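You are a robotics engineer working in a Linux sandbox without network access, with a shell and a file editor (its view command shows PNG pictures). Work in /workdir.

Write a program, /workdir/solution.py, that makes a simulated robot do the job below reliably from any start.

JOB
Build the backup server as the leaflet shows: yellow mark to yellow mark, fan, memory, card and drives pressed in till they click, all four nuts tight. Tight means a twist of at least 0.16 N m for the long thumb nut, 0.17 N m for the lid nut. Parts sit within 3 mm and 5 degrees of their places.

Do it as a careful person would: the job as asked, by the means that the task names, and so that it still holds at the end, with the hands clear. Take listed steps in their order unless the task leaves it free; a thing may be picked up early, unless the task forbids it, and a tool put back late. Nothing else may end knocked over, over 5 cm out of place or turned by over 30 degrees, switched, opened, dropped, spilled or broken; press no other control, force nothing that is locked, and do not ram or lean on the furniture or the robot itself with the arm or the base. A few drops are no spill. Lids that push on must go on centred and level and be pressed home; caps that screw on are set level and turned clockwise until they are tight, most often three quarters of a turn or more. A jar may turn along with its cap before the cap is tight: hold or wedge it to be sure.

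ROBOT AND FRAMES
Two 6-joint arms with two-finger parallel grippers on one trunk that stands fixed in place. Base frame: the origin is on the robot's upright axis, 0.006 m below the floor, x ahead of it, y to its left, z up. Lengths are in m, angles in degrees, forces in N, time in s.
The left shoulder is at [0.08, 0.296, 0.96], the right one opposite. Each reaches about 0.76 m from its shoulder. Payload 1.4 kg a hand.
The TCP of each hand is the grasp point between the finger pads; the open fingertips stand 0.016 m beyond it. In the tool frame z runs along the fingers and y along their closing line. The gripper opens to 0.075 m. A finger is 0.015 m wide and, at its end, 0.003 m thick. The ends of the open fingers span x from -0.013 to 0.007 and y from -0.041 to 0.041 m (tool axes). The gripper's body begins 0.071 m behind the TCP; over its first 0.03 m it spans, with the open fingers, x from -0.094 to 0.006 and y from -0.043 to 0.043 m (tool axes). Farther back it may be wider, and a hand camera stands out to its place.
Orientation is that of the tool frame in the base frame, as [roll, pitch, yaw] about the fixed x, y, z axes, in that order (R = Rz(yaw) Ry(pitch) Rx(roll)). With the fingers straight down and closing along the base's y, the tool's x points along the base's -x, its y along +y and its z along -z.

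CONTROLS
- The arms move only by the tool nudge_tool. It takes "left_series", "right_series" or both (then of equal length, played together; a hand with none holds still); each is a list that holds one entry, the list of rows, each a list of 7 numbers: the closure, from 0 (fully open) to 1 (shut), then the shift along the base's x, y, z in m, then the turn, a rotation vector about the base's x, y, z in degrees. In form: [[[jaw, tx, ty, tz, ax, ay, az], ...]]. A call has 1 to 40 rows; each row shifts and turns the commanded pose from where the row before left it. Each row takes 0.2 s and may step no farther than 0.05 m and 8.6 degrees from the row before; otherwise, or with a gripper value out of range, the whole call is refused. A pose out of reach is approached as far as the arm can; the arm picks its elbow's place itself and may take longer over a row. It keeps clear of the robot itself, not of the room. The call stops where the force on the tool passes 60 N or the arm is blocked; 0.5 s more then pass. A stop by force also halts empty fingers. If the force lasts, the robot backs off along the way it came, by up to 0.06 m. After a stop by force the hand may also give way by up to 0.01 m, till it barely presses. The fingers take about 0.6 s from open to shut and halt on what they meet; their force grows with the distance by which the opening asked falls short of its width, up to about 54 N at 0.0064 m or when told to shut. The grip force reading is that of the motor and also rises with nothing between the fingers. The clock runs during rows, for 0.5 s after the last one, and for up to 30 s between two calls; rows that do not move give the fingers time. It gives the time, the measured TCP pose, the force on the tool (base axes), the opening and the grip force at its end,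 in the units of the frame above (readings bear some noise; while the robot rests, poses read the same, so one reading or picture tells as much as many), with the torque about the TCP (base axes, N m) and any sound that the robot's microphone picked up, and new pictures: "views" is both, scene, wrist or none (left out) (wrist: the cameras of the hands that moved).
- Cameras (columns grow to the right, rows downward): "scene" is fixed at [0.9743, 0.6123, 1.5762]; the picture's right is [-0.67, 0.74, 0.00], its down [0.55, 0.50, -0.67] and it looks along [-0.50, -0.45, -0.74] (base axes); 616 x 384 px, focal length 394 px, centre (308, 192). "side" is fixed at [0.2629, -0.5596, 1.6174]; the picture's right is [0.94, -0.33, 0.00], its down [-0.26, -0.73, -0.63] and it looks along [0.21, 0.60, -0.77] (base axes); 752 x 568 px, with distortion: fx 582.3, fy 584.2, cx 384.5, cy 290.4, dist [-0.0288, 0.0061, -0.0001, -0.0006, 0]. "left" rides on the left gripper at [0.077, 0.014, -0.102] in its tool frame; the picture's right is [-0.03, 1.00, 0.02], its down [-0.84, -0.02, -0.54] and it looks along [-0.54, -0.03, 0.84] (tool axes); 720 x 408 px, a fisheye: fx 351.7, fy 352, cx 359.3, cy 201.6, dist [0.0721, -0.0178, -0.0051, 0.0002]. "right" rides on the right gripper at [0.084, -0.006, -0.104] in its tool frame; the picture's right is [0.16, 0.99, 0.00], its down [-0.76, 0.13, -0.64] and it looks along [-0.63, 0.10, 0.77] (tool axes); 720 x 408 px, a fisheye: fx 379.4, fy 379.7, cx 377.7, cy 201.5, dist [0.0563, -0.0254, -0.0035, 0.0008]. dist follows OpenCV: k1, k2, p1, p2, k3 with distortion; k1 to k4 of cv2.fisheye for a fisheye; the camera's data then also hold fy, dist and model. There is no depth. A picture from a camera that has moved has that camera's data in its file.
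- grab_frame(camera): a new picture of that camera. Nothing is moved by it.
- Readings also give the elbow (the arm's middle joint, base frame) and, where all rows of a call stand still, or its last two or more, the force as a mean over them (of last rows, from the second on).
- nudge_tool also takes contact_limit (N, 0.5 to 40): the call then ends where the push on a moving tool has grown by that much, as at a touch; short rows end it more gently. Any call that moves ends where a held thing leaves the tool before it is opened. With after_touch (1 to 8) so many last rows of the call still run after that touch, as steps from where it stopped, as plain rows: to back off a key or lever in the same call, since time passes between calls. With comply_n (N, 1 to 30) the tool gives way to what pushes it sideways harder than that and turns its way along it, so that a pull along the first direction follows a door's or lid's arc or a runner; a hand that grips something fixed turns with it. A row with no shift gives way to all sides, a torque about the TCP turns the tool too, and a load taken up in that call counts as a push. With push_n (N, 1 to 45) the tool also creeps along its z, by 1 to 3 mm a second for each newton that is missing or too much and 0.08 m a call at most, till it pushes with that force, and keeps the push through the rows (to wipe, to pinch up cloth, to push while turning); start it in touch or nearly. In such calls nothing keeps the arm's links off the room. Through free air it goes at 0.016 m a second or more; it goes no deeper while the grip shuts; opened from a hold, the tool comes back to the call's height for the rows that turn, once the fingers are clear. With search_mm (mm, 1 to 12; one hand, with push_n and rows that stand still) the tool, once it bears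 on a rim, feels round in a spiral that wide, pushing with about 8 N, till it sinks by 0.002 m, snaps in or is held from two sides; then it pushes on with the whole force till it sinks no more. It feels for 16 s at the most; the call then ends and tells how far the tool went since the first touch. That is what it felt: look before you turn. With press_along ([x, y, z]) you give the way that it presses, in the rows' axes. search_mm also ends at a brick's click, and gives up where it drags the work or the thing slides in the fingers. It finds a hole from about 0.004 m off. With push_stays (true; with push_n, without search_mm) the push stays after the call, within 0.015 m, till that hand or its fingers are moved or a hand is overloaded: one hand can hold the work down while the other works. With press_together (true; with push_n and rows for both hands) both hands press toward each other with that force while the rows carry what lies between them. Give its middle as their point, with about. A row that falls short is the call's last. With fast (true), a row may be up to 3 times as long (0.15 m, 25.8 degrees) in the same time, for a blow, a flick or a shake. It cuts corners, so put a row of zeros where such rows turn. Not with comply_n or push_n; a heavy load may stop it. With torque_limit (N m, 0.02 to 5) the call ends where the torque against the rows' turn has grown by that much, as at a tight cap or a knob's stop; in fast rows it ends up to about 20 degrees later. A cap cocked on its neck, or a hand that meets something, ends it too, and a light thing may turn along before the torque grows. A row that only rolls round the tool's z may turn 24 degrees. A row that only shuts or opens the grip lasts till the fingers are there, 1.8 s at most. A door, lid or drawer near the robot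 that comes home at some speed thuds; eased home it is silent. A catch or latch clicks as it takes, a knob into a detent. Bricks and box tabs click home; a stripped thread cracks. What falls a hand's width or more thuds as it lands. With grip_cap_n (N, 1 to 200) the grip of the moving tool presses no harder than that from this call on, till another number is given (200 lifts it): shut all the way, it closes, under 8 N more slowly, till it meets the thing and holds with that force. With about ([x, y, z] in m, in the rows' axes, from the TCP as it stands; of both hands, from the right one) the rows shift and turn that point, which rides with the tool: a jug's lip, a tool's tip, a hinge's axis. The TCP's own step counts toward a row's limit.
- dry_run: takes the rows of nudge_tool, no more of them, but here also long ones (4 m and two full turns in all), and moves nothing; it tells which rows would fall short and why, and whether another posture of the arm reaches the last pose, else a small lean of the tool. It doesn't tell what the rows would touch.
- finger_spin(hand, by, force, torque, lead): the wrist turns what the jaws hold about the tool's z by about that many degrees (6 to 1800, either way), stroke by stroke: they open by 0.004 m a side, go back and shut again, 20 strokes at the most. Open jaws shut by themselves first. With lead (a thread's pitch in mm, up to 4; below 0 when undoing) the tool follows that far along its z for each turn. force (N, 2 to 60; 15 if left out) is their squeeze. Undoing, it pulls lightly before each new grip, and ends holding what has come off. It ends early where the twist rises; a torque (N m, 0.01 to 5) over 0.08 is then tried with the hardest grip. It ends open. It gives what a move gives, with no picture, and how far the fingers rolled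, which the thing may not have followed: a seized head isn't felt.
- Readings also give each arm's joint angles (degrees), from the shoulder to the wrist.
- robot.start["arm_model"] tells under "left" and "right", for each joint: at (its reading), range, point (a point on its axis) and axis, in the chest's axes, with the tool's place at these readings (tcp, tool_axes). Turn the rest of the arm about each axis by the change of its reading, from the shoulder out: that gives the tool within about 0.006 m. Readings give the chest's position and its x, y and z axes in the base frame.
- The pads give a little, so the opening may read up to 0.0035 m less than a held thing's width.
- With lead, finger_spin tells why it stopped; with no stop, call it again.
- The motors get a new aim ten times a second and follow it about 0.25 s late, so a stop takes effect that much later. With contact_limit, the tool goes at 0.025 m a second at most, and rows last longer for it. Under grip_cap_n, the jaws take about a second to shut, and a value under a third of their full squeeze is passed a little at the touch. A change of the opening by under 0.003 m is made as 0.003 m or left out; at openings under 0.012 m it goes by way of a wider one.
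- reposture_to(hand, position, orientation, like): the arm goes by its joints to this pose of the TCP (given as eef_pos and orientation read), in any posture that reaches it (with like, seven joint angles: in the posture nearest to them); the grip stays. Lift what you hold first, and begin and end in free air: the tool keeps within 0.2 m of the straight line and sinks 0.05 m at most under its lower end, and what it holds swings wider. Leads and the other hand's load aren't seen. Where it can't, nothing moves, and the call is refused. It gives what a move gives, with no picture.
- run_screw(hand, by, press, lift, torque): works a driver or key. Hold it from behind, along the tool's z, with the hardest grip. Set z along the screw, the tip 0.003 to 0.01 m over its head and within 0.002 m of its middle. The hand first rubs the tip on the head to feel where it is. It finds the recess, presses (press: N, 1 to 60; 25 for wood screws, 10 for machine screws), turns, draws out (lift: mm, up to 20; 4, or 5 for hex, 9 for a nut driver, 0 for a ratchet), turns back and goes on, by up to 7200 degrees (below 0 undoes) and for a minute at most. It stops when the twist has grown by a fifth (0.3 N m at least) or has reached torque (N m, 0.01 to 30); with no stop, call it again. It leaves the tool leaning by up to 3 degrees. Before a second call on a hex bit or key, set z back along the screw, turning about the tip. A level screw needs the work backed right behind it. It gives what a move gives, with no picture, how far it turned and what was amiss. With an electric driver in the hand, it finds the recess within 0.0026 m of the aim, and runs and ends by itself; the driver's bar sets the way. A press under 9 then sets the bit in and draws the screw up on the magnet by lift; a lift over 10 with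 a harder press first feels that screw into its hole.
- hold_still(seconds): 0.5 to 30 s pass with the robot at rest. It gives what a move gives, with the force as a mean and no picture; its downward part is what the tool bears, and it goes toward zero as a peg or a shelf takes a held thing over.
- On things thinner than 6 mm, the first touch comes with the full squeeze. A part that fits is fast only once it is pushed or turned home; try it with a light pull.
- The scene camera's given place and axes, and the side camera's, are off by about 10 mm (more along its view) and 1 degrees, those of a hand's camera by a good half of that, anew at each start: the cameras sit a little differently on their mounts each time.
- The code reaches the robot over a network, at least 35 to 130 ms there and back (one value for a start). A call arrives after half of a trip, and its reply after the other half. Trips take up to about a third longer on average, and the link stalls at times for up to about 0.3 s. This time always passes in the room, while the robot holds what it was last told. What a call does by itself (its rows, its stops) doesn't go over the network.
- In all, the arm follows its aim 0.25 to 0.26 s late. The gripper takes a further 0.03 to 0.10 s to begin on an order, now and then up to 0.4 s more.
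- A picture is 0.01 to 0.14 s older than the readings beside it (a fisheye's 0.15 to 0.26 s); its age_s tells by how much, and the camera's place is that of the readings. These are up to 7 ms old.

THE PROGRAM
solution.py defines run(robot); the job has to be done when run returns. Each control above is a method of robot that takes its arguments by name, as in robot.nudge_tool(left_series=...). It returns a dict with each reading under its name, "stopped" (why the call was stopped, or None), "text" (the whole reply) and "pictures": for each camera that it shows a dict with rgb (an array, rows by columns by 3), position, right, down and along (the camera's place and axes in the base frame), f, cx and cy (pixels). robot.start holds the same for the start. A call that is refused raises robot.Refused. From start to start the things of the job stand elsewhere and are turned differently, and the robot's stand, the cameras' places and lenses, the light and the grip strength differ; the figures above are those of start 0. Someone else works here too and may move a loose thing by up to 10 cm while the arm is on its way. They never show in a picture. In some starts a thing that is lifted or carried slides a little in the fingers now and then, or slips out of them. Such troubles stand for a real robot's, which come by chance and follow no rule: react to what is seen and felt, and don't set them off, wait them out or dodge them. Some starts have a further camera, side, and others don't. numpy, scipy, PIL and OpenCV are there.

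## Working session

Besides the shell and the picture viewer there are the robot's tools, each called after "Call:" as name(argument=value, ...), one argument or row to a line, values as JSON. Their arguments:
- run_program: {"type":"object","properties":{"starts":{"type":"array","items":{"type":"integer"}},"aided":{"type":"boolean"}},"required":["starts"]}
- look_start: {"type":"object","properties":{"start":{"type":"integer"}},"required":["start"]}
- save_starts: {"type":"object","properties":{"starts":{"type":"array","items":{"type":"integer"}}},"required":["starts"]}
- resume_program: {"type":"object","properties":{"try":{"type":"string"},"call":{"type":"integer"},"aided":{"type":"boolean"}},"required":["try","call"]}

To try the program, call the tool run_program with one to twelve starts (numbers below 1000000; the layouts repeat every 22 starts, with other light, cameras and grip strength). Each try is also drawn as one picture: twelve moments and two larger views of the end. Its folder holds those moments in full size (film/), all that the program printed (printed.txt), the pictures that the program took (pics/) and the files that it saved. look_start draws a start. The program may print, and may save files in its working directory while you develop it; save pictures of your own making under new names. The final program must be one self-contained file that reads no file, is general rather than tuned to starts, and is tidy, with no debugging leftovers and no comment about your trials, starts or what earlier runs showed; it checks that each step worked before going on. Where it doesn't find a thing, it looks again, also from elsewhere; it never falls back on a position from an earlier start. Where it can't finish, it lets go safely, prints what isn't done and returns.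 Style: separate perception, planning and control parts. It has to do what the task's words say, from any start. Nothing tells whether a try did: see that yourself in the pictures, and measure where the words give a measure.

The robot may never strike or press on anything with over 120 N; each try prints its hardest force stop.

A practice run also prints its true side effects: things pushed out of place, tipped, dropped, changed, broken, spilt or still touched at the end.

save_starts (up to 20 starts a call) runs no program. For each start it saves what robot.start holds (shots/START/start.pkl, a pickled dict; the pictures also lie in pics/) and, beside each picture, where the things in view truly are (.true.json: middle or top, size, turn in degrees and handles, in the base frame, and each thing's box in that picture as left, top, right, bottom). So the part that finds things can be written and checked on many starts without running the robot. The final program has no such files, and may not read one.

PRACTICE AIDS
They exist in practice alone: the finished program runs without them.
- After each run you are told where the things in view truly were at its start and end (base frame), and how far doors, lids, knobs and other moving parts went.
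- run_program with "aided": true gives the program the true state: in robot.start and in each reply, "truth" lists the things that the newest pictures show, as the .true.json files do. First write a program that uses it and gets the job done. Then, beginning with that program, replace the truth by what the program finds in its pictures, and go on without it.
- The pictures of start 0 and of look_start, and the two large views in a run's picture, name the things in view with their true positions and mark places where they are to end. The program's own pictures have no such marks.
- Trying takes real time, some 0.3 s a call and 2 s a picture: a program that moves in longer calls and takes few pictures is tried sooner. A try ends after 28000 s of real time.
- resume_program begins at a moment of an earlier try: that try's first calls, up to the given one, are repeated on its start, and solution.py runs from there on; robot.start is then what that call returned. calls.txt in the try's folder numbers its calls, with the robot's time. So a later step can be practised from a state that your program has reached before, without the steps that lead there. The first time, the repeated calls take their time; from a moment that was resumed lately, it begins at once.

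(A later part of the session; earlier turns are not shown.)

```bash
cd /workdir; cat src/e_scene.py src/h_paths.py
```

```text
# =============================================================================
# Perception: keeping track of the scene
# =============================================================================

TABLE_TOP = Model([box((-12, 1000), 1100, (-100, 0), TABLE)], spacing=500)
LEAFLET = Model([box((x, x + 50), 215, (0, min(x + 55, 285)), WHITE) for x in range(0, 350, 50)], spacing=500)

# How far a thing may have slid unnoticed, by what bears it.
ON_TABLE, AT_REST = doubt((10, 10, 0), (0, 0, 4)), doubt((9, 9, 2), (4, 4, 8))
IN_SEAT, IN_FINGERS = doubt(3, 4), doubt((3, 0.3, 3), (0.6, 5, 0.4))


class Scene:
    """The arms, the table and the things of the job, kept up to date from readings and pictures."""

    def __init__(self, start):
        self.belief = Belief()
        self.arms = [Arm(self.belief, name, start) for name in ('left', 'right')]
        self.size = Numbers(self.belief, [1.0], [0.045])
        self.table = Node(self.belief, None, shift(z=0.74), doubt((0, 0, 12), 0))
        self.frame = Thing(self.belief, FRAME, self.size)
        self.board = Thing(self.belief, PARTS_BOARD, self.size)
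        self.lid_board = Thing(self.belief, LID_BOARD, Numbers(self.belief, [1.0], [0.045]))
        self.parts = [Thing(self.belief, seat.kind, self.size) for seat in SEATS]
        self.things = [self.frame, self.board, self.lid_board] + self.parts
        self.sink, self.lid = (part for part in self.parts if part.kind in (SINK, LID))
        self.edge, self.leaflet = shift(0.11), shift(2)
        self.false_finds = []
        self.random, self.variety = np.random.default_rng(0), 0.0

    @property
    def scale(self):
        return self.size.values[0]

    def read(self, reply):
        for arm in self.arms:
            arm.read(reply)

    def varied(self, costs):
        """Costs with some chance added, so that what has failed is next tried in another way."""
        return costs + self.variety * self.random.random(np.shape(costs))

    def other(self, arm):
        return self.arms[arm is self.arms[0]]

    def bodies(self, without=()):
        """The table and what is known to be on it or in the hands."""
        things = [thing for thing in self.things if thing.found and thing not in without]
        return [thing.body() for thing in things] + [self.leaflet_body(), Body(TABLE_TOP, self.table.pose @ self.edge, 1.0)]

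    def leaflet_body(self):
        return Body(LEAFLET, self.table.pose @ self.leaflet, 1.0)

    def overhang(self, points):
        """How far points lie beyond the table's near edge."""
        return (self.edge[:3, 3] - points) @ self.edge[:3, 0]

    def clashes(self, thing):
        """Whether a thing would take up much of the same room as something else."""
        def share_inside(a, b):
            points = carry(inverse(b.pose) @ a.pose, a.model.skin * a.scale) / b.scale
            return np.mean(b.model.distance(points, 0.01) < 2 * MM)

        own, others = thing.body(), [other.body() for other in [self.frame] + self.parts if other.found and other is not thing]
        shares = [max(share_inside(own, other), share_inside(other, own)) for other in others]
        return max(shares + [share_inside(own, self.leaflet_body())]) > 0.3

    def loose_parts(self):
        return [part for part in self.parts if part.parent in (self.table, self.board)]

    def bearer(self, point):
        """What bears a loose part at a point: the parts board, or else the table."""
        half = PARTS_BOARD.model.corners.max(0) * self.scale - 0.004
        return self.board if self.board.found and (abs(carry(inverse(self.board.pose), point)) < half)[:2].all() else self.table

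    def riders(self, thing):
        return [part for part in self.parts if part.parent is thing]

    def landmarks(self):
        """The frame, and the topmost of the large parts built into it."""
        return [self.frame] + [part for part in (self.sink, self.lid) if part.parent is self.frame][-1:]

    def landmarks_near(self, point):
        things = self.frame, self.board, self.lid_board, self.lid
        return [thing for thing in things if thing.parent is self.table and norm(thing.middle - point) < 0.25]

    def seat_pose(self, seat):
        """Where a part belongs. The fan's seat goes with the heat sink, which has some play."""
        place = shift(*np.array(seat.place) * MM * self.scale)
        if seat.kind is FAN and self.sink.parent is self.frame:
            place = shift(*self.sink.local[:2, 3], place[2, 3]) @ turn(Z, heading(self.sink.local[:, 0]))
        return self.frame.pose @ place


class Sight:
    """A picture just taken by an arm's camera, to be compared with the scene."""

    def __init__(self, scene, arm, picture):
        self.scene, self.arm, self.view = scene, arm, View(picture)

    def as_seen(self, bodies):
        to_camera = inverse(self.arm.camera.pose)
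        return [body._replace(pose=to_camera @ body.pose) for body in bodies]

    @property
    def hands(self):
        return self.as_seen([arm.body() for arm in self.scene.arms])

    @cached_property
    def past_hands(self):
        """The picture, blanked where the hands are in the way."""
        return np.where(self.view.covered(self.hands)[..., None], np.float32(np.nan), self.view.image)

    def expected(self, stride):
        """The depth and the colour that the known things would give the picture."""
        rays = self.view.rays(self.view.grid(stride))
        depth, colours = cast(self.as_seen(self.scene.bodies()) + self.hands, rays.reshape(-1, 3))[:2]
        return depth.astype(np.float32).reshape(rays.shape[:2]), colours.reshape(rays.shape[:2])

    def relative(self, node, scaled):
        """A node's pose in the camera's axes, and how its look changes with each unknown."""
        camera, origin = self.arm.camera, node.pose[:3, 3]
        pose = inverse(camera.pose) @ node.pose
        slopes = step_axes(camera.pose).T @ (node.slopes(origin) - camera.slopes(origin))
        if scaled:
            slopes[:3, node.size.slots] = -pose[:3, 3:] / node.scale
        return pose, slopes

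    def believe(self, node, fit, error, scaled=True):
        """Takes a fit into the belief; the error is that of the model."""
        scale = node.scale if scaled else 1

        def measure():
            pose, slopes = self.relative(node, scaled)
            pose[:3, 3] *= scale / node.scale if scaled else 1
            return step_between(pose, fit.pose), slopes

        information = fit.information @ inverse(np.eye(6) + error @ fit.information)
        self.scene.belief.fuse(measure, information, rounds=3 if norm(measure()[0][:3]) > 4 * MM else 1)

    def fit_fingers(self):
        """Learns how the camera sits on the hand."""
        error = doubt(0.4, 0.15)
        covariance = self.scene.belief.doubt(self.relative(self.arm.tool, False)[1]) + error
        hand, = self.as_seen([self.arm.body()])
        start = rough_fit(self.view, hand, [], self.view.image, covariance)
        fit = fine_fit(self.view, hand._replace(pose=start), [], hand.pose, covariance)
        if fit.score > 0.65:
            self.believe(self.arm.tool, fit, error, scaled=False)
        return fit

    def model_error(self, thing):
        """How far a fit may be off because edges lie a little otherwise than modelled: most of all in depth."""
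        middle, radius = carry(inverse(self.arm.camera.pose), thing.middle), thing.kind.model.radius
        blur = (0.2 * MM + 0.0007 * norm(middle)) / radius
        return doubt(0.2, np.degrees(0.6 * blur)) + np.pad(np.outer(middle, middle) * blur ** 2, (0, 3))

    def fit(self, thing, leeway=None):
        """Looks for a thing near where it is believed to be, or a leeway (its parent's axes) farther."""
        covariance = self.scene.belief.doubt(self.relative(thing, True)[1]) + doubt(0.3, 0.2)
        if leeway is not None:
            axes = step_axes(inverse(self.arm.camera.pose) @ thing.base)
            covariance = covariance + axes @ leeway @ axes.T
        body, *others, table = self.as_seen([thing.body()] + self.scene.bodies(without=[thing]))
        others.append(table._replace(pose=table.pose @ shift(z=-0.03)))
        start = rough_fit(self.view, body, others, self.past_hands, covariance)
        return fine_fit(self.view, body._replace(pose=start), others + self.hands, body.pose, covariance + self.model_error(thing))

    def take(self, thing, fit):
        """Believes a fit that is good enough, and tells whether it was. A black thing shows few of its edges."""
        good = fit.score > (0.36 if thing.kind is FAN else 0.5)
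        if good:
            self.believe(thing, fit, self.model_error(thing))
        return good


def track(sights, thing):
    """Brings a thing's pose up to date, and tells whether it was seen. It may have slid on what bears it."""
    scene = sights[0].scene
    leeways = {scene.frame: IN_SEAT, **{arm.tool: IN_FINGERS for arm in scene.arms}}
    leeway = leeways.get(thing.parent, AT_REST if thing in scene.parts else ON_TABLE)

    def gain(sight):
        fit, moved = sight.fit(thing), sight.fit(thing, leeway)
        return (moved.score - max(fit.score, 0.53)) * (moved.count > max(0.7 * fit.count, 25))

    if max(map(gain, sights)) > 0.07:
        thing.loosen(leeway)
    return any([sight.take(thing, sight.fit(thing)) for sight in sights])


# =============================================================================
# Planning: room for the hands, and ways between poses
# =============================================================================

class Setback(Exception):
    """A step has not worked, or can't be done as things stand."""


FULL_OPENING = 0.075
FINGER_REACH = 16 * MM
NEAR = 0.025
TRUNK = Body(Model([box((-200, 125), 240, (0, 1050), ROOM)], spacing=500), np.eye(4), 1.0)


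@lru_cache(maxsize=None)
def hand_spheres(arm, opening, swelling=0.04):
    """Spheres (x, y, z, radius) that fill the hand at an opening in mm, swollen away from the fingertips."""
    edges = hand_model(arm.side, opening).points / MM
    tips = edges[:, 2] > -8
    rows = [(*point, 0) for point in np.vstack([thinned(edges[tips], 5), thinned(edges[~tips], 12)])]
    filling = ((-5, 3, -5, 3), (-6, 5, -20, 5), (-22, 3, -20, 3), (-5, 9, -36, 8), (-22, 6, -36, 5),
               (-38, 4, -40, 3), (-4, 13, -54, 11), (-20, 13, -56, 9), (-3, 12, -71, 12))
    rows += [(x, a * (y + opening / 2), z, radius) for (x, y, z, radius), a in pairs(filling, SIDES)]
    rows += [(x, y, -82, 12) for x, y in pairs(np.linspace(-85, -2, 6), np.linspace(-34, 34, 5))]
    rows += [(-44, 0, z, radius) for z, radius in ((-120, 48), (-165, 42), (-200, 42))]
    lens = carry(arm.camera.local, [(a * 0.012, 0, -0.014) for a in SIDES]) / MM
    rows += [(*point, 22) for point in lens] + [(x, 0, -120, 20) for x in (20, 50)]
    rows = np.array(rows) * MM
    rows[:, 3] += swelling * np.minimum(FINGER_REACH - rows[:, 2], 0.1)
    return rows


def placed(spheres, poses):
    """The spheres carried to each of the poses."""
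    result = np.empty((len(poses),) + spheres.shape, np.float32)
    result[..., :3], result[..., 3] = carry(poses, spheres[:, :3]), spheres[:, 3]
    return result


def skin_spheres(thing, pose=np.eye(4)):
    return np.pad(carry(pose, thing.kind.model.skin * thing.scale), ((0, 0), (0, 1)))


def arm_spheres(arm, angles, opening, loaded=True):
    """Spheres that fill the forearm and the hand with its load, for each row of angles."""
    joints = arm.linkage.forward(angles + arm.linkage.offsets.values)[1]
    elbow, wrist, flange = joints[2:5, 0]
    links = np.stack([*np.linspace(elbow, wrist, 6), (wrist + flange) / 2], 1)
    spheres = [hand_spheres(arm, round(opening / MM))] + ([skin_spheres(arm.load, arm.load.local)] if arm.load and loaded else [])
    return np.concatenate([placed(np.vstack(spheres), arm.linkage.pose_at(angles)),
                           np.insert(links, 3, [0.045] * 6 + [0.058], axis=2)], 1)


def taken_by(arm):
    return arm_spheres(arm, arm.linkage.angles[None], arm.opening)[0]


def gaps(spheres, bodies):
    """For each row of spheres its least gap to the bodies, up to NEAR."""
    flat = spheres.reshape(-1, 4)
    result = np.full(len(flat), NEAR)
    bottoms = flat[:, 2] - flat[:, 3]
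    for model, pose, scale in bodies:
        corners = carry(pose, model.corners * scale)
        low, high = corners.min(0) - NEAR, corners.max(0) + NEAR
        near = np.flatnonzero(bottoms < high[2])
        x, y, _, radii = flat[near].T
        near = near[(x + radii > low[0]) & (x - radii < high[0]) & (y + radii > low[1]) & (y - radii < high[1])]
        if len(near):
            radii = flat[near, 3]
            apart = model.distance(carry(inverse(pose), flat[near, :3]) / scale, (NEAR + radii.max()) / scale)
            result[near] = np.minimum(result[near], apart * scale - radii)
    return result.reshape(spheres.shape[:2]).min(1)


def sphere_gaps(rows, others):
    """For each row of spheres its least gap to those of the other arm, up to NEAR; thick parts count as thicker."""
    def close_to(spheres, group):
        low, high = (group[:, :3] - group[:, 3:]).min(0), (group[:, :3] + group[:, 3:]).max(0)
        return spheres[(np.maximum(low - spheres[:, :3], spheres[:, :3] - high) < spheres[:, 3:] + NEAR).all(1)]

    result, others = np.full(len(rows), NEAR), others * (1, 1, 1, 1.35)
    for index, row in enumerate(rows * (1, 1, 1, 1.35)):
        mine, theirs = close_to(row, others)[:, None], close_to(others, row)
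        result[index] = (norm(mine[..., :3] - theirs[:, :3]) - mine[..., 3] - theirs[:, 3]).min(initial=NEAR)
    return result


def hand_gaps(arm, poses, openings, bodies, swelling=0.04):
    """The least gap between the hand and the bodies at each pose, with its opening."""
    openings = np.broadcast_to(np.round(np.minimum(openings, FULL_OPENING) / MM).astype(int), len(poses))
    result = np.zeros(len(poses))
    for opening in np.unique(openings):
        chosen = np.flatnonzero(openings == opening)
        for batch in np.array_split(chosen, 1 + len(chosen) // 400):
            result[batch] = gaps(placed(hand_spheres(arm, opening, swelling), poses[batch]), bodies)
    return result


def strain(arm, poses, reserve=0.5):
    """A cost that grows near the joints' limits; it is infinite where less than the reserve is left."""
    angles = arm.linkage.angles_for(poses)
    slack = np.minimum(angles - JOINT_LOW, JOINT_HIGH - angles) / (2, 3, 3, 2, 3, 3)
    stretch = 1 - np.cos(np.radians(np.maximum(angles[..., 2], 0) / 2)) / np.cos(np.radians(JOINT_LOW[2] / 2))
    slack[..., 2] = np.minimum(slack[..., 2], stretch * (UPPER_ARM + FOREARM) / (5 * MM))
    return np.where(slack.min(-1) >= reserve, 4 * np.exp(-0.55 * np.maximum(slack, 0)).sum(-1), np.inf)


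def outward(arm, point):
    """The level direction from the arm's root to a point."""
    return unit((point - arm.linkage.root) * (1, 1, 0))


def polar_pose(arm, inward, radius, height, tilt=0, lean=0, roll=0):
    """A tool pose by its bearing and distance from the arm's root, mirrored for the left arm."""
    mirror = -arm.side
    place = shift(*arm.linkage.root[:2], height) @ turn(Z, mirror * inward) @ shift(radius)
    return place @ turn(Y, -tilt) @ turn(X, mirror * lean) @ turn(Z, mirror * roll) @ turn(Y, 180)


def raised(arm, pose, height, reserve=1.0):
    """The pose that much higher, tilted or drawn in as little as the arm needs to get there."""
    away = outward(arm, pose[:3, 3])
    choices = sorted(pairs((0, 6, -6, 12, -12, 20, -20, 35), (0, 0.015, 0.04, 0.09)), key=lambda c: abs(c[0]) + 400 * c[1])
    for tilt, pull in choices:
        result = shift(*Z * height - away * pull) @ turned_about(pose, pose[:3, 3], np.cross(away, Z), tilt)
        if np.isfinite(strain(arm, result, reserve)):
            return result
    return pose


def joint_line(arm, start, end, stride):
    """Angles from start (left out) to end, in steps that move the hand by about the stride."""
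    steps = steps_through(arm.linkage.forward(np.linspace(start, end, 7))[0])
    count = int(6 * max(norm(steps[:, :3]).max(), 0.2 * norm(steps[:, 3:]).max()) / stride) + 1
    return np.linspace(start, end, count + 1)[1:]


def route(scene, arm, goal, opening):
    """Joint angles to pass through, so that the tool comes to the goal without touching anything."""
    if not np.isfinite(strain(arm, goal, 0)):
        raise Setback(f'the {arm.name} arm cannot reach that far')
    neighbour, opening = taken_by(scene.other(arm)), max(opening, arm.opening)
    bodies = scene.bodies(without=[arm.load]) + [TRUNK]
    heights = 0.03, 0.06, 0.1, 0.15, 0.21
    sides = [[end] + [raised(arm, end, height) for height in heights] for end in (arm.linkage.pose, goal)]
    stops = arm.linkage.angles_for(np.array(sides[0] + sides[1]))
    first, last = 0, len(sides[0])
    stops[first] = arm.linkage.angles
    drawn_in = (stops[first] + stops[last]) / 2
    drawn_in[1:4] = arm.linkage.angles_for(polar_pose(arm, 0, 0.28, 0.98))[1:4]
    stops = np.vstack([stops, drawn_in])
    places = arm.linkage.pose_at(stops)[:, :3, 3]

    def room(angles):
        spheres = arm_spheres(arm, angles, opening)
        return np.minimum(gaps(spheres, bodies), sphere_gaps(spheres, neighbour))

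    at_ends = room(stops[[first, last]])

    @lru_cache(maxsize=None)
    def shortfall(a, b):
        if a == b:
            return 0.0
        angles = joint_line(arm, stops[a], stops[b], 0.018)
        from_ends = norm(arm.linkage.pose_at(angles)[:, None, :3, 3] - places[[first, last]])
        return (np.minimum(0.02, (at_ends + 0.2 * from_ends).min(1) - 2 * MM) - room(angles)).max()

    ways = [(first, a, via, b, last) for a, b in pairs(range(last), range(last, 2 * last)) for via in (a, 2 * last)]
    ways.sort(key=lambda way: scene.varied(10 * norm(np.diff(places[list(way)], axis=0)).sum()))
    for allowance in 0, 0.005, 0.011:
        for way in ways:
            if all(shortfall(way[k], way[k + 1]) <= allowance for k in (0, 3, 1, 2)):
                return stops[list(dict.fromkeys(way))]
    raise Setback(f'the {arm.name} arm finds no free way')


def vantages(scene, arm, points, elevations, distances):
    """Tool poses, best first, from which the arm's camera sees the points, and from another side than the other's."""
    other, middle = scene.other(arm), points.mean(0)
    bearings = turn(Z, np.arange(0, 360, 20))[:, None] @ turn(Y, 90 + np.array(elevations)) @ turn(Z, -90)
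    eyes = (shift(*middle) @ bearings.reshape(-1, 1, 4, 4) @ np.array([shift(z=-d) for d in distances])).reshape(-1, 4, 4)
    bodies, seen = scene.bodies(without=[arm.load]), 0.0
    for point in points:
        blockers = [body._replace(pose=shift(*-point) @ body.pose) for body in bodies + [other.body()]]
        seen = seen + np.isinf(cast(blockers, unit(eyes[:, :3, 3] - point))[0]) / len(points)
    alike = eyes[:, :3, 2] @ unit(middle - other.camera.pose[:3, 3])
    costs = 2 * np.square(alike) - 2 * np.log(seen + 0.05) + 15 * norm(eyes[:, :3, 3] - middle)
    tools = eyes[:, None] @ turn(Z, np.arange(0, 360, 30)) @ turn(X, -18) @ inverse(arm.camera.local)
    costs, tools = (scene.varied(costs)[:, None] + 0.3 * strain(arm, tools, 1)).ravel(), tools.reshape(-1, 4, 4)
    neighbour = taken_by(other) + (0, 0, -0.02, 0.02)
    order = np.argsort(costs)[:np.isfinite(costs).sum()]
    for batch in np.array_split(order, 1 + len(order) // 40):
        spheres = arm_spheres(arm, arm.linkage.angles_for(tools[batch]), FULL_OPENING)
        for index in np.flatnonzero(gaps(spheres, bodies + [TRUNK]) > 0.02):
            if sphere_gaps(spheres[index][None], neighbour)[0] > 0.02:
                yield tools[batch[index]]
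```

```bash
cd /workdir; cat src/i_grasps.py src/j_itinerary.py
```

```text
# =============================================================================
# Planning: grasps
# =============================================================================

# Tool poses in a thing's axes, the widths between the fingers, and how much worse than the best each is.
Grasps = namedtuple('Grasps', 'poses widths costs')
Hold = namedtuple('Hold', 'arm pose width')
APPROACH = 0.035
PICK_SPREAD, RELEASE_SPREAD = 0.016, 0.007
PADS, FINGERTIPS = 0.008 * Z, FINGER_REACH * Z
THIN = MEMORY, CARD
ON_EDGE = *THIN, DRIVE


@lru_cache(maxsize=None)
def grasps_of(arm, kind, scale):
    """All the ways in which the hand can close on a kind of thing."""
    rows = []
    for (middle, width, line, bites, cost), sign, lean in pairs(kind.pinches, SIDES, range(-180, 180, 10)):
        along = turn(line, lean)[:3, :3] @ (-X if line is Z else -Z)
        for rank, bite in enumerate(bites):
            pose = shift(*np.array(middle) * scale * MM + along * (bite * MM - FINGER_REACH))
            pose[:3, :3] = np.array([np.cross(sign * line, along), sign * line, along]).T
            if sign > 0 or not kind.round:
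                rows.append((pose, width * scale * MM, cost + 0.5 * rank))
    poses, widths, costs = map(np.array, zip(*rows))
    body = [Body(kind.model, np.eye(4), scale)]
    free = hand_gaps(arm, poses, widths + 3 * MM, body) > -0.5 * MM
    for back in 0.5 * APPROACH, APPROACH:
        free &= hand_gaps(arm, poses @ shift(z=-back), widths + PICK_SPREAD, body) > 0
    return Grasps(poses[free], widths[free], costs[free])


def crowding_costs(arm, poses, costs, openings, bodies, squeeze=0.0):
    """The costs of tool poses (any array of them), raised by how little room there is to come to them."""
    openings, costs = np.broadcast_to(openings, poses.shape[:-2]), costs + np.zeros(poses.shape[:-2])
    for back in 0, 0.7 * APPROACH:
        left = np.isfinite(costs)
        costs[left] += np.where(hand_gaps(arm, poses[left] @ shift(z=-back), openings[left], bodies) > -squeeze, 0, np.inf)
    left = np.isfinite(costs)
    costs[left] += np.logaddexp(0, -hand_gaps(arm, poses[left], openings[left], bodies, 0.16) / (2.5 * MM))
    return costs


def holding_costs(arm, poses, openings, bodies, rise, squeeze=0.0):
    """How awkward tool poses are to come to, to close or open at, and to rise from."""
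    costs = strain(arm, poses) + 0.3 * (strain(arm, poses @ shift(z=-APPROACH), 0.2) + strain(arm, shift(z=rise) @ poses, 0.2))
    return crowding_costs(arm, poses, costs, openings, bodies + [TRUNK], squeeze)


def slant(poses):
    """How far the fingers are from pointing straight down, in degrees."""
    return np.degrees(np.arccos(np.clip(-poses[..., 2, 2], -1, 1)))


def grasps_for(arm, thing):
    return grasps_of(arm, thing.kind, round(thing.scale * 50) / 50)


def present_hold(arm):
    return Hold(arm, inverse(arm.load.local), arm.opening + 2 * MM)


def twins_of(thing):
    """The turns that leave a thing as it is; a round one's begin where its y is level."""
    up = thing.pose[2, :3]
    return thing.kind.twins @ turn(Z, heading(up) if thing.kind.round else 0)


def squared(kind, local):
    """The pose, in the tool's axes, that a part takes when the pads close on it at a slant."""
    faces = local[:3, :3] * np.sign(local[1, :3])
    face = unit(Y - local[1, 2] * local[:3, 2]) if kind.round else faces[:, faces[1].argmax()]
    pinched = PADS if abs(face @ local[:3, 2]) > 0.7 else PADS - face * ((PADS - local[:3, 3]) @ face)
    return shift(y=-pinched[1]) @ turned_about(local, pinched, unit(np.cross(face, Y)), angle_between(face, Y))


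def opening_for(width):
    return np.minimum(1.15 * width + PICK_SPREAD, FULL_OPENING)


def pick_costs(scene, arm, part, without=()):
    """For each grasp the cost of taking the part from where it lies, and the tool's pose in the part's axes.

    Where the arm cannot come square to the part, it may come tipped or turned a little: the part then gives."""
    grasps, bodies = grasps_for(arm, part), scene.bodies(without=[part, *without])
    costs, poses = np.full(len(grasps.costs), np.inf), grasps.poses.copy()
    pads = part.pose @ twins_of(part)[:, None] @ grasps.poses @ shift(*PADS)
    stiffness = 2.5 if part.kind in ON_EDGE else 0.7
    skews = sorted((stiffness * ((tip / 8) ** 2 + (twist / 9) ** 2), tip, twist) for tip, twist in pairs(range(-24, 25, 8), range(-24, 25, 12)))
    for extra, tip, twist in skews:
        if costs.min() > extra + 2:
            trials = turn(Z, twist) @ pads @ turn(X, tip)
            trials[..., 3] = pads[..., 3]
            trials = trials @ shift(*-PADS)
            found = holding_costs(arm, trials, opening_for(grasps.widths), bodies, 0.035) + np.square(slant(trials) / 60) + extra
            better = found.min(0) < costs
            costs[better], poses[better] = found.min(0)[better], inverse(part.pose) @ trials[found.argmin(0), range(len(costs))][better]
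    return scene.varied(costs + grasps.costs), poses


def leverage_costs(seat, poses):
    """How much worse a part goes into its seat with each grasp than with one straight over its middle."""
    off_centre = norm(carry(poses, [FINGERTIPS])[:, 0, :2])
    return np.square(slant(poses) / 18) + seat.clicks * (off_centre / 0.024) ** (4 if seat.kind in THIN else 2)


def seat_costs(scene, arm, part, seat, poses, widths):
    """For each twin of the part and each grasp the cost of putting the part into the seat."""
    tools = scene.seat_pose(seat) @ part.kind.twins[:, None] @ poses
    costs = holding_costs(arm, tools, widths + RELEASE_SPREAD, scene.bodies(without=[part]), (seat.depth + 15) * MM, 3 * MM)
    return costs + leverage_costs(seat, poses)


def widest_stroke(scene, nut, seat):
    """The hold on a nut, and the falling angles about its stud, with which a hand can turn it farthest at a go."""
    bodies, pinch = scene.bodies(without=[nut]), nut.kind.pinches[0]
    angles, options = np.arange(720, 0, -15), []
    for arm, lean in pairs(scene.arms, (0, 8, 16, 25, 34)):
        tips = (pinch.middle[2] * scene.scale - pinch.bites[0]) * MM
        hold = Hold(arm, shift(z=tips) @ turn(Y, 180 - lean) @ shift(z=-FINGER_REACH), pinch.width * scene.scale * MM)
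        poses = scene.seat_pose(seat) @ turn(Z, angles) @ hold.pose
        costs, own = holding_costs(arm, poses, hold.width + PICK_SPREAD, bodies, 0.01), scene.varied(lean / 8)
        for first, last in itertools.combinations(range(len(angles)), 2):
            options.append((own + costs[first:last + 1].sum() / 3 - (last - first), hold, angles[first:last + 1]))
    cost, hold, angles = cheapest(options)
    if not np.isfinite(cost):
        raise Setback(f'no hand can turn the {nut.kind.name}')
    return hold, angles


def touch_on(scene, part, seat, aside=np.zeros(3)):
    """The hold in which shut fingertips stand best on the top of a part, crosswise if it is narrow."""
    top = shift(*aside + part.kind.model.corners[:, 2].max() * scene.scale * Z)
    poses = top @ turn(Z, range(0, 360, 15))[:, None] @ turn(Y, range(150, 211, 10)) @ shift(z=-FINGER_REACH)
    poses, bodies = poses.reshape(-1, 4, 4), scene.bodies(without=[part])
    costs = np.array([holding_costs(arm, part.pose @ poses, 0.0, bodies, 0.02) for arm in scene.arms])
    costs += np.square(slant(poses) / 12) + 2 * np.square(poses[:, :3, 0] @ unit(np.array(seat.slot, float)))
    if not np.isfinite(costs.min()):
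        raise Setback(f'no hand gets to the top of the {part.kind.name}')
    side, index = np.unravel_index(costs.argmin(), costs.shape)
    return Hold(scene.arms[side], poses[index], 0.0)


# =============================================================================
# Planning: a part's way to its seat, by way of the table or the other hand if need be
# =============================================================================

DETOUR = 6.0
SEAT, STAND, LAY, HAND_OVER = 'seat', 'stand', 'lay', 'hand over'
# The cost of the whole way, the hold it begins with, what is done first, and with which twin, resting pose or hold.
Move = namedtuple('Move', 'cost hold action target')
DETOURS = {STAND: (SINK, FAN, LID, THUMB_NUT, LID_NUT), LAY: (THUMB_NUT, LID_NUT), HAND_OVER: (PROCESSOR, SINK, FAN, *ON_EDGE)}
AROUND_HAND = np.moveaxis(np.mgrid[-160:170:6, -110:110:6, -290:80:6], 0, -1).astype(np.float32) * MM


def reach_costs(arm, places):
    """How awkward it is to take hold of something at each of these places from above."""
    tilts = np.arange(0, 60, 8)
    poses = turn(Z, heading((places - arm.linkage.root).T))[:, None] @ turn(Y, 180 - tilts)
    poses[..., :3, 3] = places[:, None] + 0.04 * Z
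    return (strain(arm, poses) + np.square(tilts / 16)).min(1)


def resting_poses(scene, part, giver, takers, bodies, lie):
    """Poses in which the giver can leave a part in the open for one of the takers, and how cramped each is."""
    def disc(radius):
        return cv2.getStructuringElement(cv2.MORPH_ELLIPSE, (2 * int(radius / CELL) + 1,) * 2)

    heights, outline = ground(bodies, CHART + scene.table.pose[:3, 3]), carry(lie, part.kind.model.skin) * (1, 1, 0)
    level = cv2.morphologyEx(heights, cv2.MORPH_GRADIENT, disc(min(outline.max(0)[:2].min(), 0.05) + 0.02)) < 1.5 * MM
    floor = (heights < scene.table.pose[2, 3] + 0.01) & (ground([scene.frame.body()], CHART) == 0) & (scene.overhang(CHART) < 0)
    if scene.lid.parent is scene.frame:
        floor |= abs(heights - scene.lid.pose[2, 3]) < 6 * MM
    aside, boards = CHART @ scene.edge[:3, 1], [thing.middle @ scene.edge[:3, 1] for thing in scene.things[:3] if thing.found]
    cells = 3 * np.argwhere((level & floor & (aside > min(boards) - 0.1) & (aside < max(boards) + 0.1))[::3, ::3])
    places = (CHART + heights[..., None] * Z)[tuple(cells.T)]
    turns = turn(Z, range(0, 360, 15))
    feet = places[:, None, None] + carry(turns, thinned(outline, 0.012))
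    under = np.ravel_multi_index(np.rint((feet - CHART[0, 0]) / CELL).astype(int).T[:2], heights.shape, 'clip').T
    costs = np.exp(np.minimum(scene.overhang(feet).max(-1) / 0.012 + 3, 9))
    for margin, weight in (0.01, 3000), (0.028, 80), (0.055, 25):
        costs += weight * np.maximum(cv2.dilate(heights, disc(margin)).ravel()[under].max(-1) - places[:, 2:] - MM, 0)
    taking = np.min([reach_costs(arm, places) + grasps.costs.min() for arm, grasps in takers.items()], 0)
    chosen = []
    for index in np.argsort(costs.min(1) + taking + 0.4 * reach_costs(giver, places))[:400]:
        if len(chosen) < 10 and all(norm(places[index] - places[other]) > 0.035 for other in chosen):
            chosen.append(index)
    if not chosen:
        raise Setback(f'there is no room to set the {part.kind.name} down')
    poses = np.array([shift(*places[index]) for index in chosen])[:, None] @ turns @ lie
    return poses.reshape(-1, 4, 4), costs[chosen].ravel()


def set_down_costs(scene, arm, part, poses, widths, takers, bodies, lie=np.eye(4)):
    """For each grasp the least cost of leaving the part for one of the takers' grasps, and the resting pose for that."""
    rests, costs = resting_poses(scene, part, arm, takers, bodies, lie)
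    taking = []
    for taker, (grasps, spans, onward) in takers.items():
        onward = onward + np.square(slant(lie @ grasps) / 60)
        best = np.argsort(onward)[:16]
        taking.append(onward[best] + holding_costs(taker, rests[:, None] @ grasps[best], opening_for(spans[best]), bodies, 0.035))
    costs = scene.varied(costs + np.hstack(taking).min(1))
    rests, costs = (array[costs <= costs.min() + 12] for array in (rests, costs))
    costs = costs[:, None] + holding_costs(arm, rests[:, None] @ poses, widths + PICK_SPREAD, bodies, 0.025, MM)
    return costs.min(0) + np.square(slant(lie @ poses) / 40), rests[costs.argmin(0)]


def grasps_all_round(arm, part):
    """The grasps on a part; those on a round one from four sides."""
    (poses, widths, costs), sides = grasps_for(arm, part), turn(Z, range(0, 360, 90 if part.kind.round else 360))
    return Grasps((sides[:, None] @ poses).reshape(-1, 4, 4), *np.tile([widths, costs], len(sides)))


@lru_cache(maxsize=None)
def room_round(arm):
    """The gap to the half-open hand, at each point of a grid in the tool's axes."""
    room = np.ones(AROUND_HAND.shape[:3], np.float32)
    for sphere in hand_spheres(arm, 24).astype(np.float32):
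        room = np.minimum(room, norm(AROUND_HAND - sphere[:3]) - 1.35 * sphere[3])
    return room


def meeting_poses(scene):
    """Poses, turned every way, that a part may have between the two hands."""
    random, poses = np.random.default_rng(0), np.tile(np.eye(4), (6000, 1, 1))
    poses[:, :3, :3] = Rotation.from_quat(random.standard_normal((len(poses), 4))).as_matrix()
    poses[:, :3, 3] = random.uniform((0.3, -0.1, 0.17), (0.48, 0.1, 0.26), (len(poses), 3))
    return scene.table.pose @ poses


def meeting_ease(scene, arm, poses):
    """How easily (0 to 1) the arm holds a part, for each grasp and each meeting pose."""
    meetings = meeting_poses(scene)
    costs = [strain(arm, meetings @ pose) + 0.3 * strain(arm, meetings @ (pose @ shift(z=-APPROACH))) for pose in poses]
    return np.exp(-0.6 * np.float32(costs))


def meeting_pose(scene, giving, taking):
    """Where a part can best pass from one hold to the other, if anywhere."""
    holds, bodies = (giving, taking), scene.bodies(without=[giving.arm.load]) + [TRUNK]
    ease = np.prod([meeting_ease(scene, hold.arm, [hold.pose])[0] for hold in holds], 0)
    for pose in meeting_poses(scene)[np.argsort(-ease)[:min(np.count_nonzero(ease), 60)]]:
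        a, b = (arm_spheres(arm, arm.linkage.angles_for(pose @ grasp @ [shift(), shift(z=-APPROACH)]), opening_for(width), False)
                for arm, grasp, width in holds)
        if gaps(np.hstack([a, b]), bodies).min() > 0.02 and sphere_gaps(a, b[0]).min() > 0:
            return pose
    return None


class Itinerary:
    """What it costs to get a part into a seat from any grasp: at once, by setting it down, or by handing it over."""

    def __init__(self, scene, part, seat):
        self.scene, self.part, self.seat = scene, part, seat
        self.grasps, self.direct = {arm: grasps_all_round(arm, part) for arm in scene.arms}, {}
        for arm in scene.arms:
            poses, widths, costs = grasps_for(arm, part)
            self.direct[arm] = np.resize(self.seating(arm, poses, widths)[0] + costs, len(self.grasps[arm].costs))
        self.least = min(costs.min() for costs in self.direct.values())

    def seating(self, arm, poses, widths):
        """For each grasp the cost of seating the part with it, and the twin of the seat for that."""
        costs = seat_costs(self.scene, arm, self.part, self.seat, poses, widths)
        return costs.min(0), self.part.kind.twins[costs.argmin(0)]

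    @cached_property
    def ease(self):
        return {arm: meeting_ease(self.scene, arm, grasps.poses) for arm, grasps in self.grasps.items()}

    def handovers(self, arm, poses, ease):
        """The cost of passing the part from each of these grasps to each of the other hand's."""
        other, rows = self.scene.other(arm), []
        for pose in poses:
            spheres = placed(hand_spheres(other, 24), inverse(pose) @ self.grasps[other].poses)
            cells = np.moveaxis(spheres[..., :3] - AROUND_HAND[0, 0, 0], -1, 0) / (6 * MM)
            rows.append((map_coordinates(room_round(arm), cells, order=1, cval=1) - 1.35 * spheres[..., 3]).min(1))
        choice = ease @ self.ease[other].T
        costs = DETOUR + 8 * np.exp(-np.array(rows) / (7 * MM)) + 1 / (choice + 0.01)
        return np.where((np.array(rows) > 3 * MM) & (choice > 0.1), costs, np.inf)

    @cached_property
    def relayed(self):
        """For each grasp the cost of getting to the seat with up to two handovers."""
        left, right = self.scene.arms
        links, costs = self.handovers(left, self.grasps[left].poses, self.ease[left]), self.direct
        for _ in range(2):
            onward = {left: (links + costs[right]).min(1), right: (links.T + costs[left]).min(1)}
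            costs = {arm: np.minimum(self.direct[arm], self.grasps[arm].costs + onward[arm]) for arm in onward}
        return costs

    def handing_over(self, arm, poses, widths):
        """For each grasp the cost of getting to the seat by way of the other hand, and that hand's hold."""
        other = self.scene.other(arm)
        costs = self.handovers(arm, poses, meeting_ease(self.scene, arm, poses)) + self.relayed[other]
        return costs.min(1), [Hold(other, self.grasps[other].poses[k], self.grasps[other].widths[k]) for k in costs.argmin(1)]

    def standing(self, arm, poses, widths):
        """For each grasp the cost of getting to the seat by standing the part somewhere, and the resting pose."""
        takers = {taker: grasps._replace(costs=self.direct[taker] + DETOUR) for taker, grasps in self.grasps.items()}
        return set_down_costs(self.scene, arm, self.part, poses, widths, takers, self.scene.bodies(without=[self.part]))

    def laying(self, arm, poses, widths):
        """The same for a nut that is first laid on its side, so that it can be taken at a slant and then stood up."""
        part, onward = self.part, self.least + 2 * DETOUR + 4
        takers = {taker: grasps._replace(costs=np.where(abs(slant(grasps.poses) - 45) < 6, grasps.costs + onward, np.inf))
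                  for taker, grasps in self.grasps.items()}
        radius, _, length = part.kind.model.corners.max(0) * part.scale
        lie, spins = shift(-length / 2, 0, radius) @ turn(Y, 90), turn(Z, -heading(poses[:, :3, 2].T))
        costs, rests = set_down_costs(self.scene, arm, part, spins @ poses, widths, takers, self.scene.bodies(without=[part]), lie)
        return costs, rests @ spins

    def moves(self, action, arm, grasps):
        """The moves of one sort from these grasps, the best first."""
        poses, widths, costs = grasps
        held = inverse([squared(self.part.kind, local) for local in inverse(poses)])
        onward = {SEAT: self.seating, STAND: self.standing, LAY: self.laying, HAND_OVER: self.handing_over}[action]
        further, targets = onward(arm, held, widths)
        for k in np.argsort(costs + further)[:min(np.isfinite(costs + further).sum(), 12)]:
            if action != HAND_OVER or meeting_pose(self.scene, Hold(arm, held[k], widths[k]), targets[k]) is not None:
                yield Move(costs[k] + further[k], Hold(arm, poses[k], widths[k]), action, targets[k])

    def best_move(self, starts):
        """The best first move from any of these grasps, given for each arm."""
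        moves = [Move(np.inf, None, None, None)]
        floor = self.least + min((grasps.costs.min() for grasps in starts.values()), default=np.inf)
        for (action, detours), arm in pairs(((SEAT, 0), (STAND, 1.2), (HAND_OVER, 2), (LAY, 3)), starts):
            if cheapest(moves).cost > floor + detours * DETOUR and (action == SEAT or self.part.kind in DETOURS[action]):
                moves += itertools.islice(self.moves(action, arm, starts[arm]), 1)
        return cheapest(moves)

    def best_hold(self):
        """The hold that is best in the seat itself."""
        arm = min(self.direct, key=lambda arm: self.direct[arm].min())
        best = self.scene.varied(self.direct[arm]).argmin()
        return Hold(arm, self.grasps[arm].poses[best], self.grasps[arm].widths[best])

    def from_rest(self):
        starts = {}
        for arm in self.scene.arms:
            costs, poses = pick_costs(self.scene, arm, self.part)
            able = np.isfinite(costs)
            if able.any():
                starts[arm] = Grasps(poses[able], grasps_for(arm, self.part).widths[able], costs[able])
        return self.best_move(starts)

    def from_hold(self, hold):
        return self.best_move({hold.arm: Grasps(hold.pose[None], np.array([hold.width]), np.zeros(1))})
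```

```bash
cd /workdir; cat src/l_rig.py src/m_hands.py
```

```text
# =============================================================================
# Control: moving the arms and the fingers
# =============================================================================

MOST_ROWS = 40
JOINT_STIFFNESS = np.array([1.4, 1.3, 1.5, 0.19, 0.19, 0.19])  # N m for a degree
MOST_SAG = np.array([1.3, 1.8, 2.8, 1.8, 1.5, 1.5])
TO_ROW = np.repeat([1, 180 / np.pi], 3)
FULL_GRIP = 200


class Rig:
    """The robot's controls. Poses given to it are true ones; it allows for sag and for the readings' errors."""

    def __init__(self, robot, scene):
        self.robot, self.scene = robot, scene
        self.closure = {arm: 0.0 for arm in scene.arms}
        self.command = {arm: arm.reading for arm in scene.arms}
        self.sag = {arm: np.zeros(6) for arm in scene.arms}
        self.clicked = self.fell_short = False

    def nudge(self, steps, **options):
        """One call with each arm's steps. The robot leaves out what follows a row that it cannot finish."""
        series = {arm.name + '_series': [np.insert(own * TO_ROW, 0, self.closure[arm], axis=1).tolist()]
                  for arm, own in steps.items()}
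        reply = self.robot.nudge_tool(**series, **options)
        self.scene.read(reply)
        self.clicked |= bool(re.search('heard.*(snap|click)', reply['text']))
        shortfall = re.search(r'(\w+) hand out of reach.*?row (\d+).*?short by ([\d.]+) m', reply['text'])
        self.fell_short = bool(shortfall)
        for arm, own in steps.items():
            if shortfall:
                own = own[:int(shortfall[2])].copy()
                own[-1] *= 1 - (shortfall[1] == arm.name) * min(1, float(shortfall[3]) / (norm(own[-1, :3]) + 1e-6))
            self.command[arm] = reduce(stepped, own, self.command[arm])
            if reply['stopped']:
                self.command[arm], self.sag[arm] = arm.reading, np.zeros(6)
        if reply['stopped']:
            raise Setback(reply['stopped'].split(';')[0])
        return reply

    def play(self, commands, stride=0.04, **options):
        """Takes the commands of one arm or both through poses, in rows no longer than the stride."""
        steps = np.zeros((len(commands), max(len(poses) for poses in commands.values()), 6))
        for own, (arm, poses) in zip(steps, commands.items()):
            own[:len(poses)] = steps_through([self.command[arm], *poses])
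        widest = np.radians(16 if options.get('fast') else min(8.2, 1000 * stride))
        shares = np.maximum(norm(steps[..., :3]) / stride, norm(steps[..., 3:]) / widest).max(0).astype(int) + 1
        steps = np.repeat(steps / shares[:, None], shares, axis=1)
        for batch in np.array_split(steps, 1 + (shares.sum() - 1) // MOST_ROWS, axis=1):
            reply = self.nudge(dict(zip(commands, batch)), **options)
            if self.fell_short:
                break
        return reply

    def wait(self, arms, rows=1, **options):
        return self.play({arm: [self.command[arm]] * rows for arm in arms}, **options)

    def sweep(self, arms, stations):
        """Takes cameras through stations high over the table, and gives the replies with their pictures."""
        replies = []
        for pair in stations:
            goals = {arm: polar_pose(arm, *station) for arm, station in zip(self.scene.arms, pair) if arm in arms}
            self.swing({arm: [arm.linkage.angles, arm.linkage.backward(goal)] for arm, goal in goals.items()})
            replies.append(self.wait(arms, views='wrist'))
        return replies

    def sights(self, arms):
        pictures = self.wait(arms, views='wrist')['pictures']
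        return [Sight(self.scene, arm, pictures[arm.name]) for arm in arms]

    def look(self, arms, things):
        """Brings things up to date from new pictures, and gives those that were seen."""
        sights = self.sights(arms)
        return [thing for thing in things if track(sights, thing)]

    def open(self, arm, width=FULL_OPENING):
        self.closure[arm] = max(0.0, 1 - width / FULL_OPENING)
        if abs(arm.opening - width) > MM:
            self.wait([arm], 2)

    def shut(self, arm, force):
        self.closure[arm] = 1.0
        self.wait([arm], 3, grip_cap_n=force)

    def learn_sag(self, arm):
        """Takes the gap between command and reading, if sag can explain it, as the one at which the tool presses on nothing."""
        gap = arm.linkage.backward(self.command[arm]) - arm.linkage.angles
        self.sag[arm] = gap / max(1, *abs(gap) / MOST_SAG)

    def commands_for(self, arm, angles):
        """The commands for these angles. An elbow that would be too straight is bent so that the hand stays on its line."""
        angles = angles + self.sag[arm]
        angles = angles + np.maximum(JOINT_LOW[2] - angles[..., 2:3], 0) * (0, -0.49, 1, -0.51, 0, 0)
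        return arm.linkage.forward(np.clip(angles, JOINT_LOW, JOINT_HIGH))[0]

    def swing(self, ways):
        """Takes one arm or both through joint angles in free air, gently at both ends."""
        commands = {}
        for arm, stops in ways.items():
            angles = np.vstack([stops[0]] + [joint_line(arm, a, b, 0.028) for a, b in zip(stops, stops[1:])])
            eased = [angles[:2].mean(0), *angles[1:-1], angles[-2:].mean(0), angles[-1]]
            commands[arm] = self.commands_for(arm, np.array(eased))
        self.play(commands)
        for arm in ways:
            self.learn_sag(arm)
            self.command[arm] = arm.linkage.forward(arm.linkage.angles + self.sag[arm])[0]

    def travel(self, arm, goal, opening=None):
        """Goes to a pose by a free way; an empty hand can take a new opening as it goes."""
        stops = route(self.scene, arm, goal, opening or 0.0)
        if opening is not None:
            self.closure[arm] = max(0.0, 1 - opening / FULL_OPENING)
        self.swing({arm: stops})
        if self.fell_short and norm(step_between(arm.tool.pose, goal)[:3]) > 0.02:
            raise Setback(f'the {arm.name} arm is hindered by the robot itself')

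    def lead(self, paths, stride=0.01, force=np.zeros(3), at=np.zeros(3), **options):
        """Takes one tool or both straight through poses. Held up there, a tool would exert the force at that point."""
        commands = {}
        for arm, poses in paths.items():
            angles = arm.linkage.angles_for(np.array([arm.tool.pose, *poses]) @ inverse(arm.tool.local))
            wound = force @ np.degrees(arm.linkage.twists(at)[:3]) / JOINT_STIFFNESS
            commands[arm] = self.commands_for(arm, angles[1:] + arm.linkage.angles - angles[0] + wound)
        return self.play(commands, stride, **options)

    def haul(self, paths):
        """Leads tools that drag something over the table, and then makes up for how far they trail."""
        self.lead(paths, 0.006)
        aims = {arm: poses[-1] for arm, poses in paths.items()}
        for _ in range(2):
            aims = {arm: stepped(aims[arm], step_between(arm.tool.pose, poses[-1]) * (0.7, 0.7, 0, 0, 0, 0.7))
                    for arm, poses in paths.items()}
            self.lead({arm: [aim] for arm, aim in aims.items()}, 0.006)

    def settle(self, arm, goal, tolerance=0.5 * MM, tries=6):
        """Goes straight to a pose in free air, and makes up for sag and friction till the readings agree."""
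        for _ in range(tries):
            if norm(step_between(arm.tool.pose, goal) * (1, 1, 0.5, 0.06, 0.06, 0.06)) > tolerance:
                self.lead({arm: [goal]})
                self.learn_sag(arm)


# =============================================================================
# Control: taking things and letting them go
# =============================================================================

GRIP_FORCES = {PROCESSOR: 12}
PRESSES = 12, 22, 32, 42, 50


class Hands:
    """What the hands can do with the things of the job."""

    def __init__(self, rig):
        self.rig, self.scene = rig, rig.scene

    def park(self, arm):
        pose = polar_pose(arm, -35, 0.25, 0.99)
        if norm(step_between(arm.tool.pose, pose)[:3]) > 0.03:
            self.rig.travel(arm, pose)

    def watch(self, arm, points):
        """Brings a free hand's camera to where it sees the points, and tells whether there was such a place."""
        for pose in itertools.islice(vantages(self.scene, arm, points, (22, 35, 50), (0.2, 0.245, 0.285, 0.33)), 6):
            with suppress(Setback):
                self.rig.travel(arm, pose, FULL_OPENING)
                return True
        return False

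    def examine(self, arms, part):
        """Looks at a part in the server from where these hands are, or else from better places; tells whether it was seen."""
        things = dict.fromkeys(self.scene.landmarks() + [part])
        points = carry(shift(z=2 * MM) @ part.pose, thinned(part.kind.model.corners, part.kind.model.radius) * 1.1 * part.scale)
        return bool(arms) and part in self.rig.look(arms, things) or any(
            self.watch(arm, points) and part in self.rig.look([arm], things) for arm in self.scene.arms)

    def reach_for(self, hold, part):
        """Puts the open fingers round a part, looking on the way."""
        rig, scene, arm, planned = self.rig, self.scene, hold.arm, part.pose @ hold.pose
        rig.travel(arm, planned @ shift(z=-APPROACH), opening_for(hold.width))
        part.loosen(0.05 * AT_REST)
        if part not in rig.look([arm], scene.landmarks_near(part.middle) + [part]) and part in scene.loose_parts():
            scene.false_finds.append((part.kind, part.pose[:3, 3]))
            part.parent = None
            raise Setback(f'the {part.kind.name} is no longer where it was')
        if norm(step_between(planned, part.pose @ hold.pose)[:3]) > 0.018:
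            raise Setback(f'the {part.kind.name} has been moved')
        rig.settle(arm, part.pose @ hold.pose @ shift(z=-0.8 * APPROACH), 1.5 * MM, 3)
        rig.settle(arm, part.pose @ hold.pose @ shift(z=-6 * MM), 1.5 * MM, 2)
        rig.look([arm], [part])
        rig.settle(arm, part.pose @ hold.pose, 0.6 * MM, 5)
        if norm(step_between(arm.tool.pose, part.pose @ hold.pose)[:3] * (1, 1, 0.6)) > 5 * MM:
            self.withdraw(arm)
            raise Setback(f'the fingers do not get round the {part.kind.name}')

    def grip(self, hold, part):
        """Shuts the fingers on a part, and opens them again unless they find it as wide as it should be."""
        arm = hold.arm
        self.rig.shut(arm, GRIP_FORCES.get(part.kind, FULL_GRIP))
        if not max(hold.width - 5 * MM, 1.5 * MM) < arm.opening < hold.width + 2.5 * MM:
            self.rig.open(arm, hold.width + PICK_SPREAD)
            self.withdraw(arm)
            part.loosen(doubt(4, 8))
            raise Setback(f'the fingers have missed the {part.kind.name}')

    def adopt(self, arm, part):
        """Takes it that the part rides in the hand from now on, squared up by the pads."""
        local = squared(part.kind, inverse(arm.tool.pose) @ part.pose)
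        part.put(arm.tool, arm.tool.pose @ local, doubt((2.5, 1, 3.5), (1.5, 3, 1)))
        arm.load = part

    def take(self, hold, part):
        self.park(self.scene.other(hold.arm))
        self.reach_for(hold, part)
        self.grip(hold, part)
        self.adopt(hold.arm, part)

    def pick(self, hold, part):
        """Takes a part and lifts it, straight up as far as the arm can."""
        arm = hold.arm
        self.take(hold, part)
        self.rig.lead({arm: [raised(arm, arm.tool.pose, height, 0) for height in (0.012, 0.024, 0.036)]}, 0.007)
        self.check_load(arm)

    def check_load(self, arm):
        """Sees how the part sits in the fingers, if it still does."""
        part = arm.load
        part.loosen(doubt((1.5, 0.1, 1.5), (0.5, 3, 0.3)))
        if not self.rig.look([arm], [part]):
            part.loosen(doubt((6, 0.5, 6), (2, 20, 2)))
            self.rig.look([arm], [part])
        if arm.opening < 1.2 * MM:
            arm.load = part.parent = None
            raise Setback(f'the {part.kind.name} has slipped out of the fingers')

    def hand_over(self, arm, taking):
        """Passes the part to the other hand in the air."""
        part, giving = arm.load, present_hold(arm)
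        self.park(taking.arm)
        meeting = meeting_pose(self.scene, giving, taking)
        if meeting is None:
            raise Setback('the hands have no room to meet')
        self.rig.travel(arm, meeting @ giving.pose)
        with suppress(Setback):
            self.rig.travel(taking.arm, part.pose @ taking.pose @ shift(z=-2 * APPROACH), taking.width + 2 * PICK_SPREAD)
            self.rig.look(self.scene.arms, [part])
        self.reach_for(taking, part)
        self.grip(taking, part)
        self.let_go(arm, taking.arm.tool, PICK_SPREAD)
        self.adopt(taking.arm, part)
        self.park(arm)
        self.check_load(taking.arm)

    def set_down(self, arm, rest):
        """Leaves the part in a pose in the open."""
        rig, scene, part = self.rig, self.scene, arm.load
        self.park(scene.other(arm))
        rig.travel(arm, shift(z=0.025) @ rest @ inverse(part.local))
        rig.look([arm], dict.fromkeys(scene.landmarks_near(rest[:3, 3]) + scene.landmarks()))
        self.check_load(arm)
        rig.settle(arm, shift(z=6 * MM) @ rest @ inverse(part.local), MM, 3)
        rig.lead({arm: [shift(z=-3 * MM) @ rest @ inverse(part.local)]}, 0.003)
        rig.lead({arm: [rest @ inverse(part.local)]}, 0.003, -2.5 * Z, part.middle)
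        self.let_go(arm, scene.bearer(part.middle), PICK_SPREAD)
        rig.look([arm], [part])

    def let_go(self, arm, support, spread=RELEASE_SPREAD):
        """Leaves the part to what now bears it."""
        part = arm.load
        self.rig.lead({arm: [arm.tool.pose]})
        part.ride_on(support, doubt(1, 1.5))
        arm.load = None
        self.rig.open(arm, arm.opening + spread + 2 * MM)
        self.withdraw(arm)

    def slide(self, thing, way):
        """Takes hold of the frame or the parts board, and slides it over the table."""
        rig, holds = self.rig, sliding_holds(self.scene, thing, way)
        arms = [hold.arm for hold in holds]
        for arm in self.scene.arms:
            self.park(arm)
        for arm, grasp, width in holds:
            rig.travel(arm, raised(arm, thing.pose @ grasp @ shift(z=-APPROACH), 0.02), width + 2 * PICK_SPREAD)
            if not rig.look([arm], [thing]) or norm(step_between(way[0], thing.pose)[:3]) > 0.025:
                raise Setback(f'the {thing.kind.name} is no longer where it was')
        for (arm, grasp, _), back in pairs(holds, (0.8 * APPROACH, 0)):
            rig.settle(arm, thing.pose @ grasp @ shift(z=-back), MM, 3)
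        try:
            for arm, _, width in holds:
                rig.shut(arm, 25 if len(holds) > 1 else 45)
                if abs(arm.opening - width) > 6 * MM:
                    raise Setback(f'the fingers have missed the {thing.kind.name}')
            moves = swept([thing.pose, *way[1:]]) @ inverse(thing.pose)
            rig.haul({arm: moves @ arm.tool.pose for arm in arms})
            thing.local = inverse(thing.base) @ moves[-1] @ thing.pose
        finally:
            thing.loosen(ON_TABLE)
            rig.lead({arm: [arm.tool.pose] for arm in arms})
            for arm, _, width in holds:
                rig.open(arm, width + 2 * PICK_SPREAD)
                self.withdraw(arm)
        rig.look(arms, [thing])
        for arm in arms:
            self.park(arm)

    def withdraw(self, arm):
        """Draws the fingers back along their length, as far as the arm can."""
        poses = arm.tool.pose @ np.array([shift(z=-share * APPROACH) for share in (0.4, 0.8, 1.1)])
        self.rig.lead({arm: poses[:max(1, np.isfinite(strain(arm, poses, 0)).sum())]})

    def press_on(self, arm, point):
        """Presses down at a point that the hand or its load touches, harder and harder till something clicks.

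        Tells whether the robot itself was in the way of that."""
        rig, pose = self.rig, arm.tool.pose
        with suppress(Setback):
            for force in PRESSES:
                rig.lead({arm: [pose]}, 0.008, -force * Z, point)
                if rig.clicked or rig.fell_short or pose[2, 3] - arm.tool.pose[2, 3] > (10 + 0.2 * force) * MM:
                    break
        hindered = rig.fell_short and not rig.clicked
        rig.lead({arm: [shift(z=min(arm.tool.pose[2, 3] + 4 * MM - pose[2, 3], 0)) @ pose]}, 0.03)
        return hindered

    def touch(self, hold, part):
        """Stands the shut fingertips on a part."""
        rig, arm = self.rig, hold.arm
        self.park(self.scene.other(arm))
        rig.travel(arm, part.pose @ hold.pose @ shift(z=-0.02), 0.04)
        rig.look([arm], self.scene.landmarks() + [part])
        rig.shut(arm, FULL_GRIP)
        rig.settle(arm, shift(z=4 * MM) @ part.pose @ hold.pose, MM, 4)
        rig.lead({arm: [shift(z=-3 * MM) @ part.pose @ hold.pose]}, 0.003)
```

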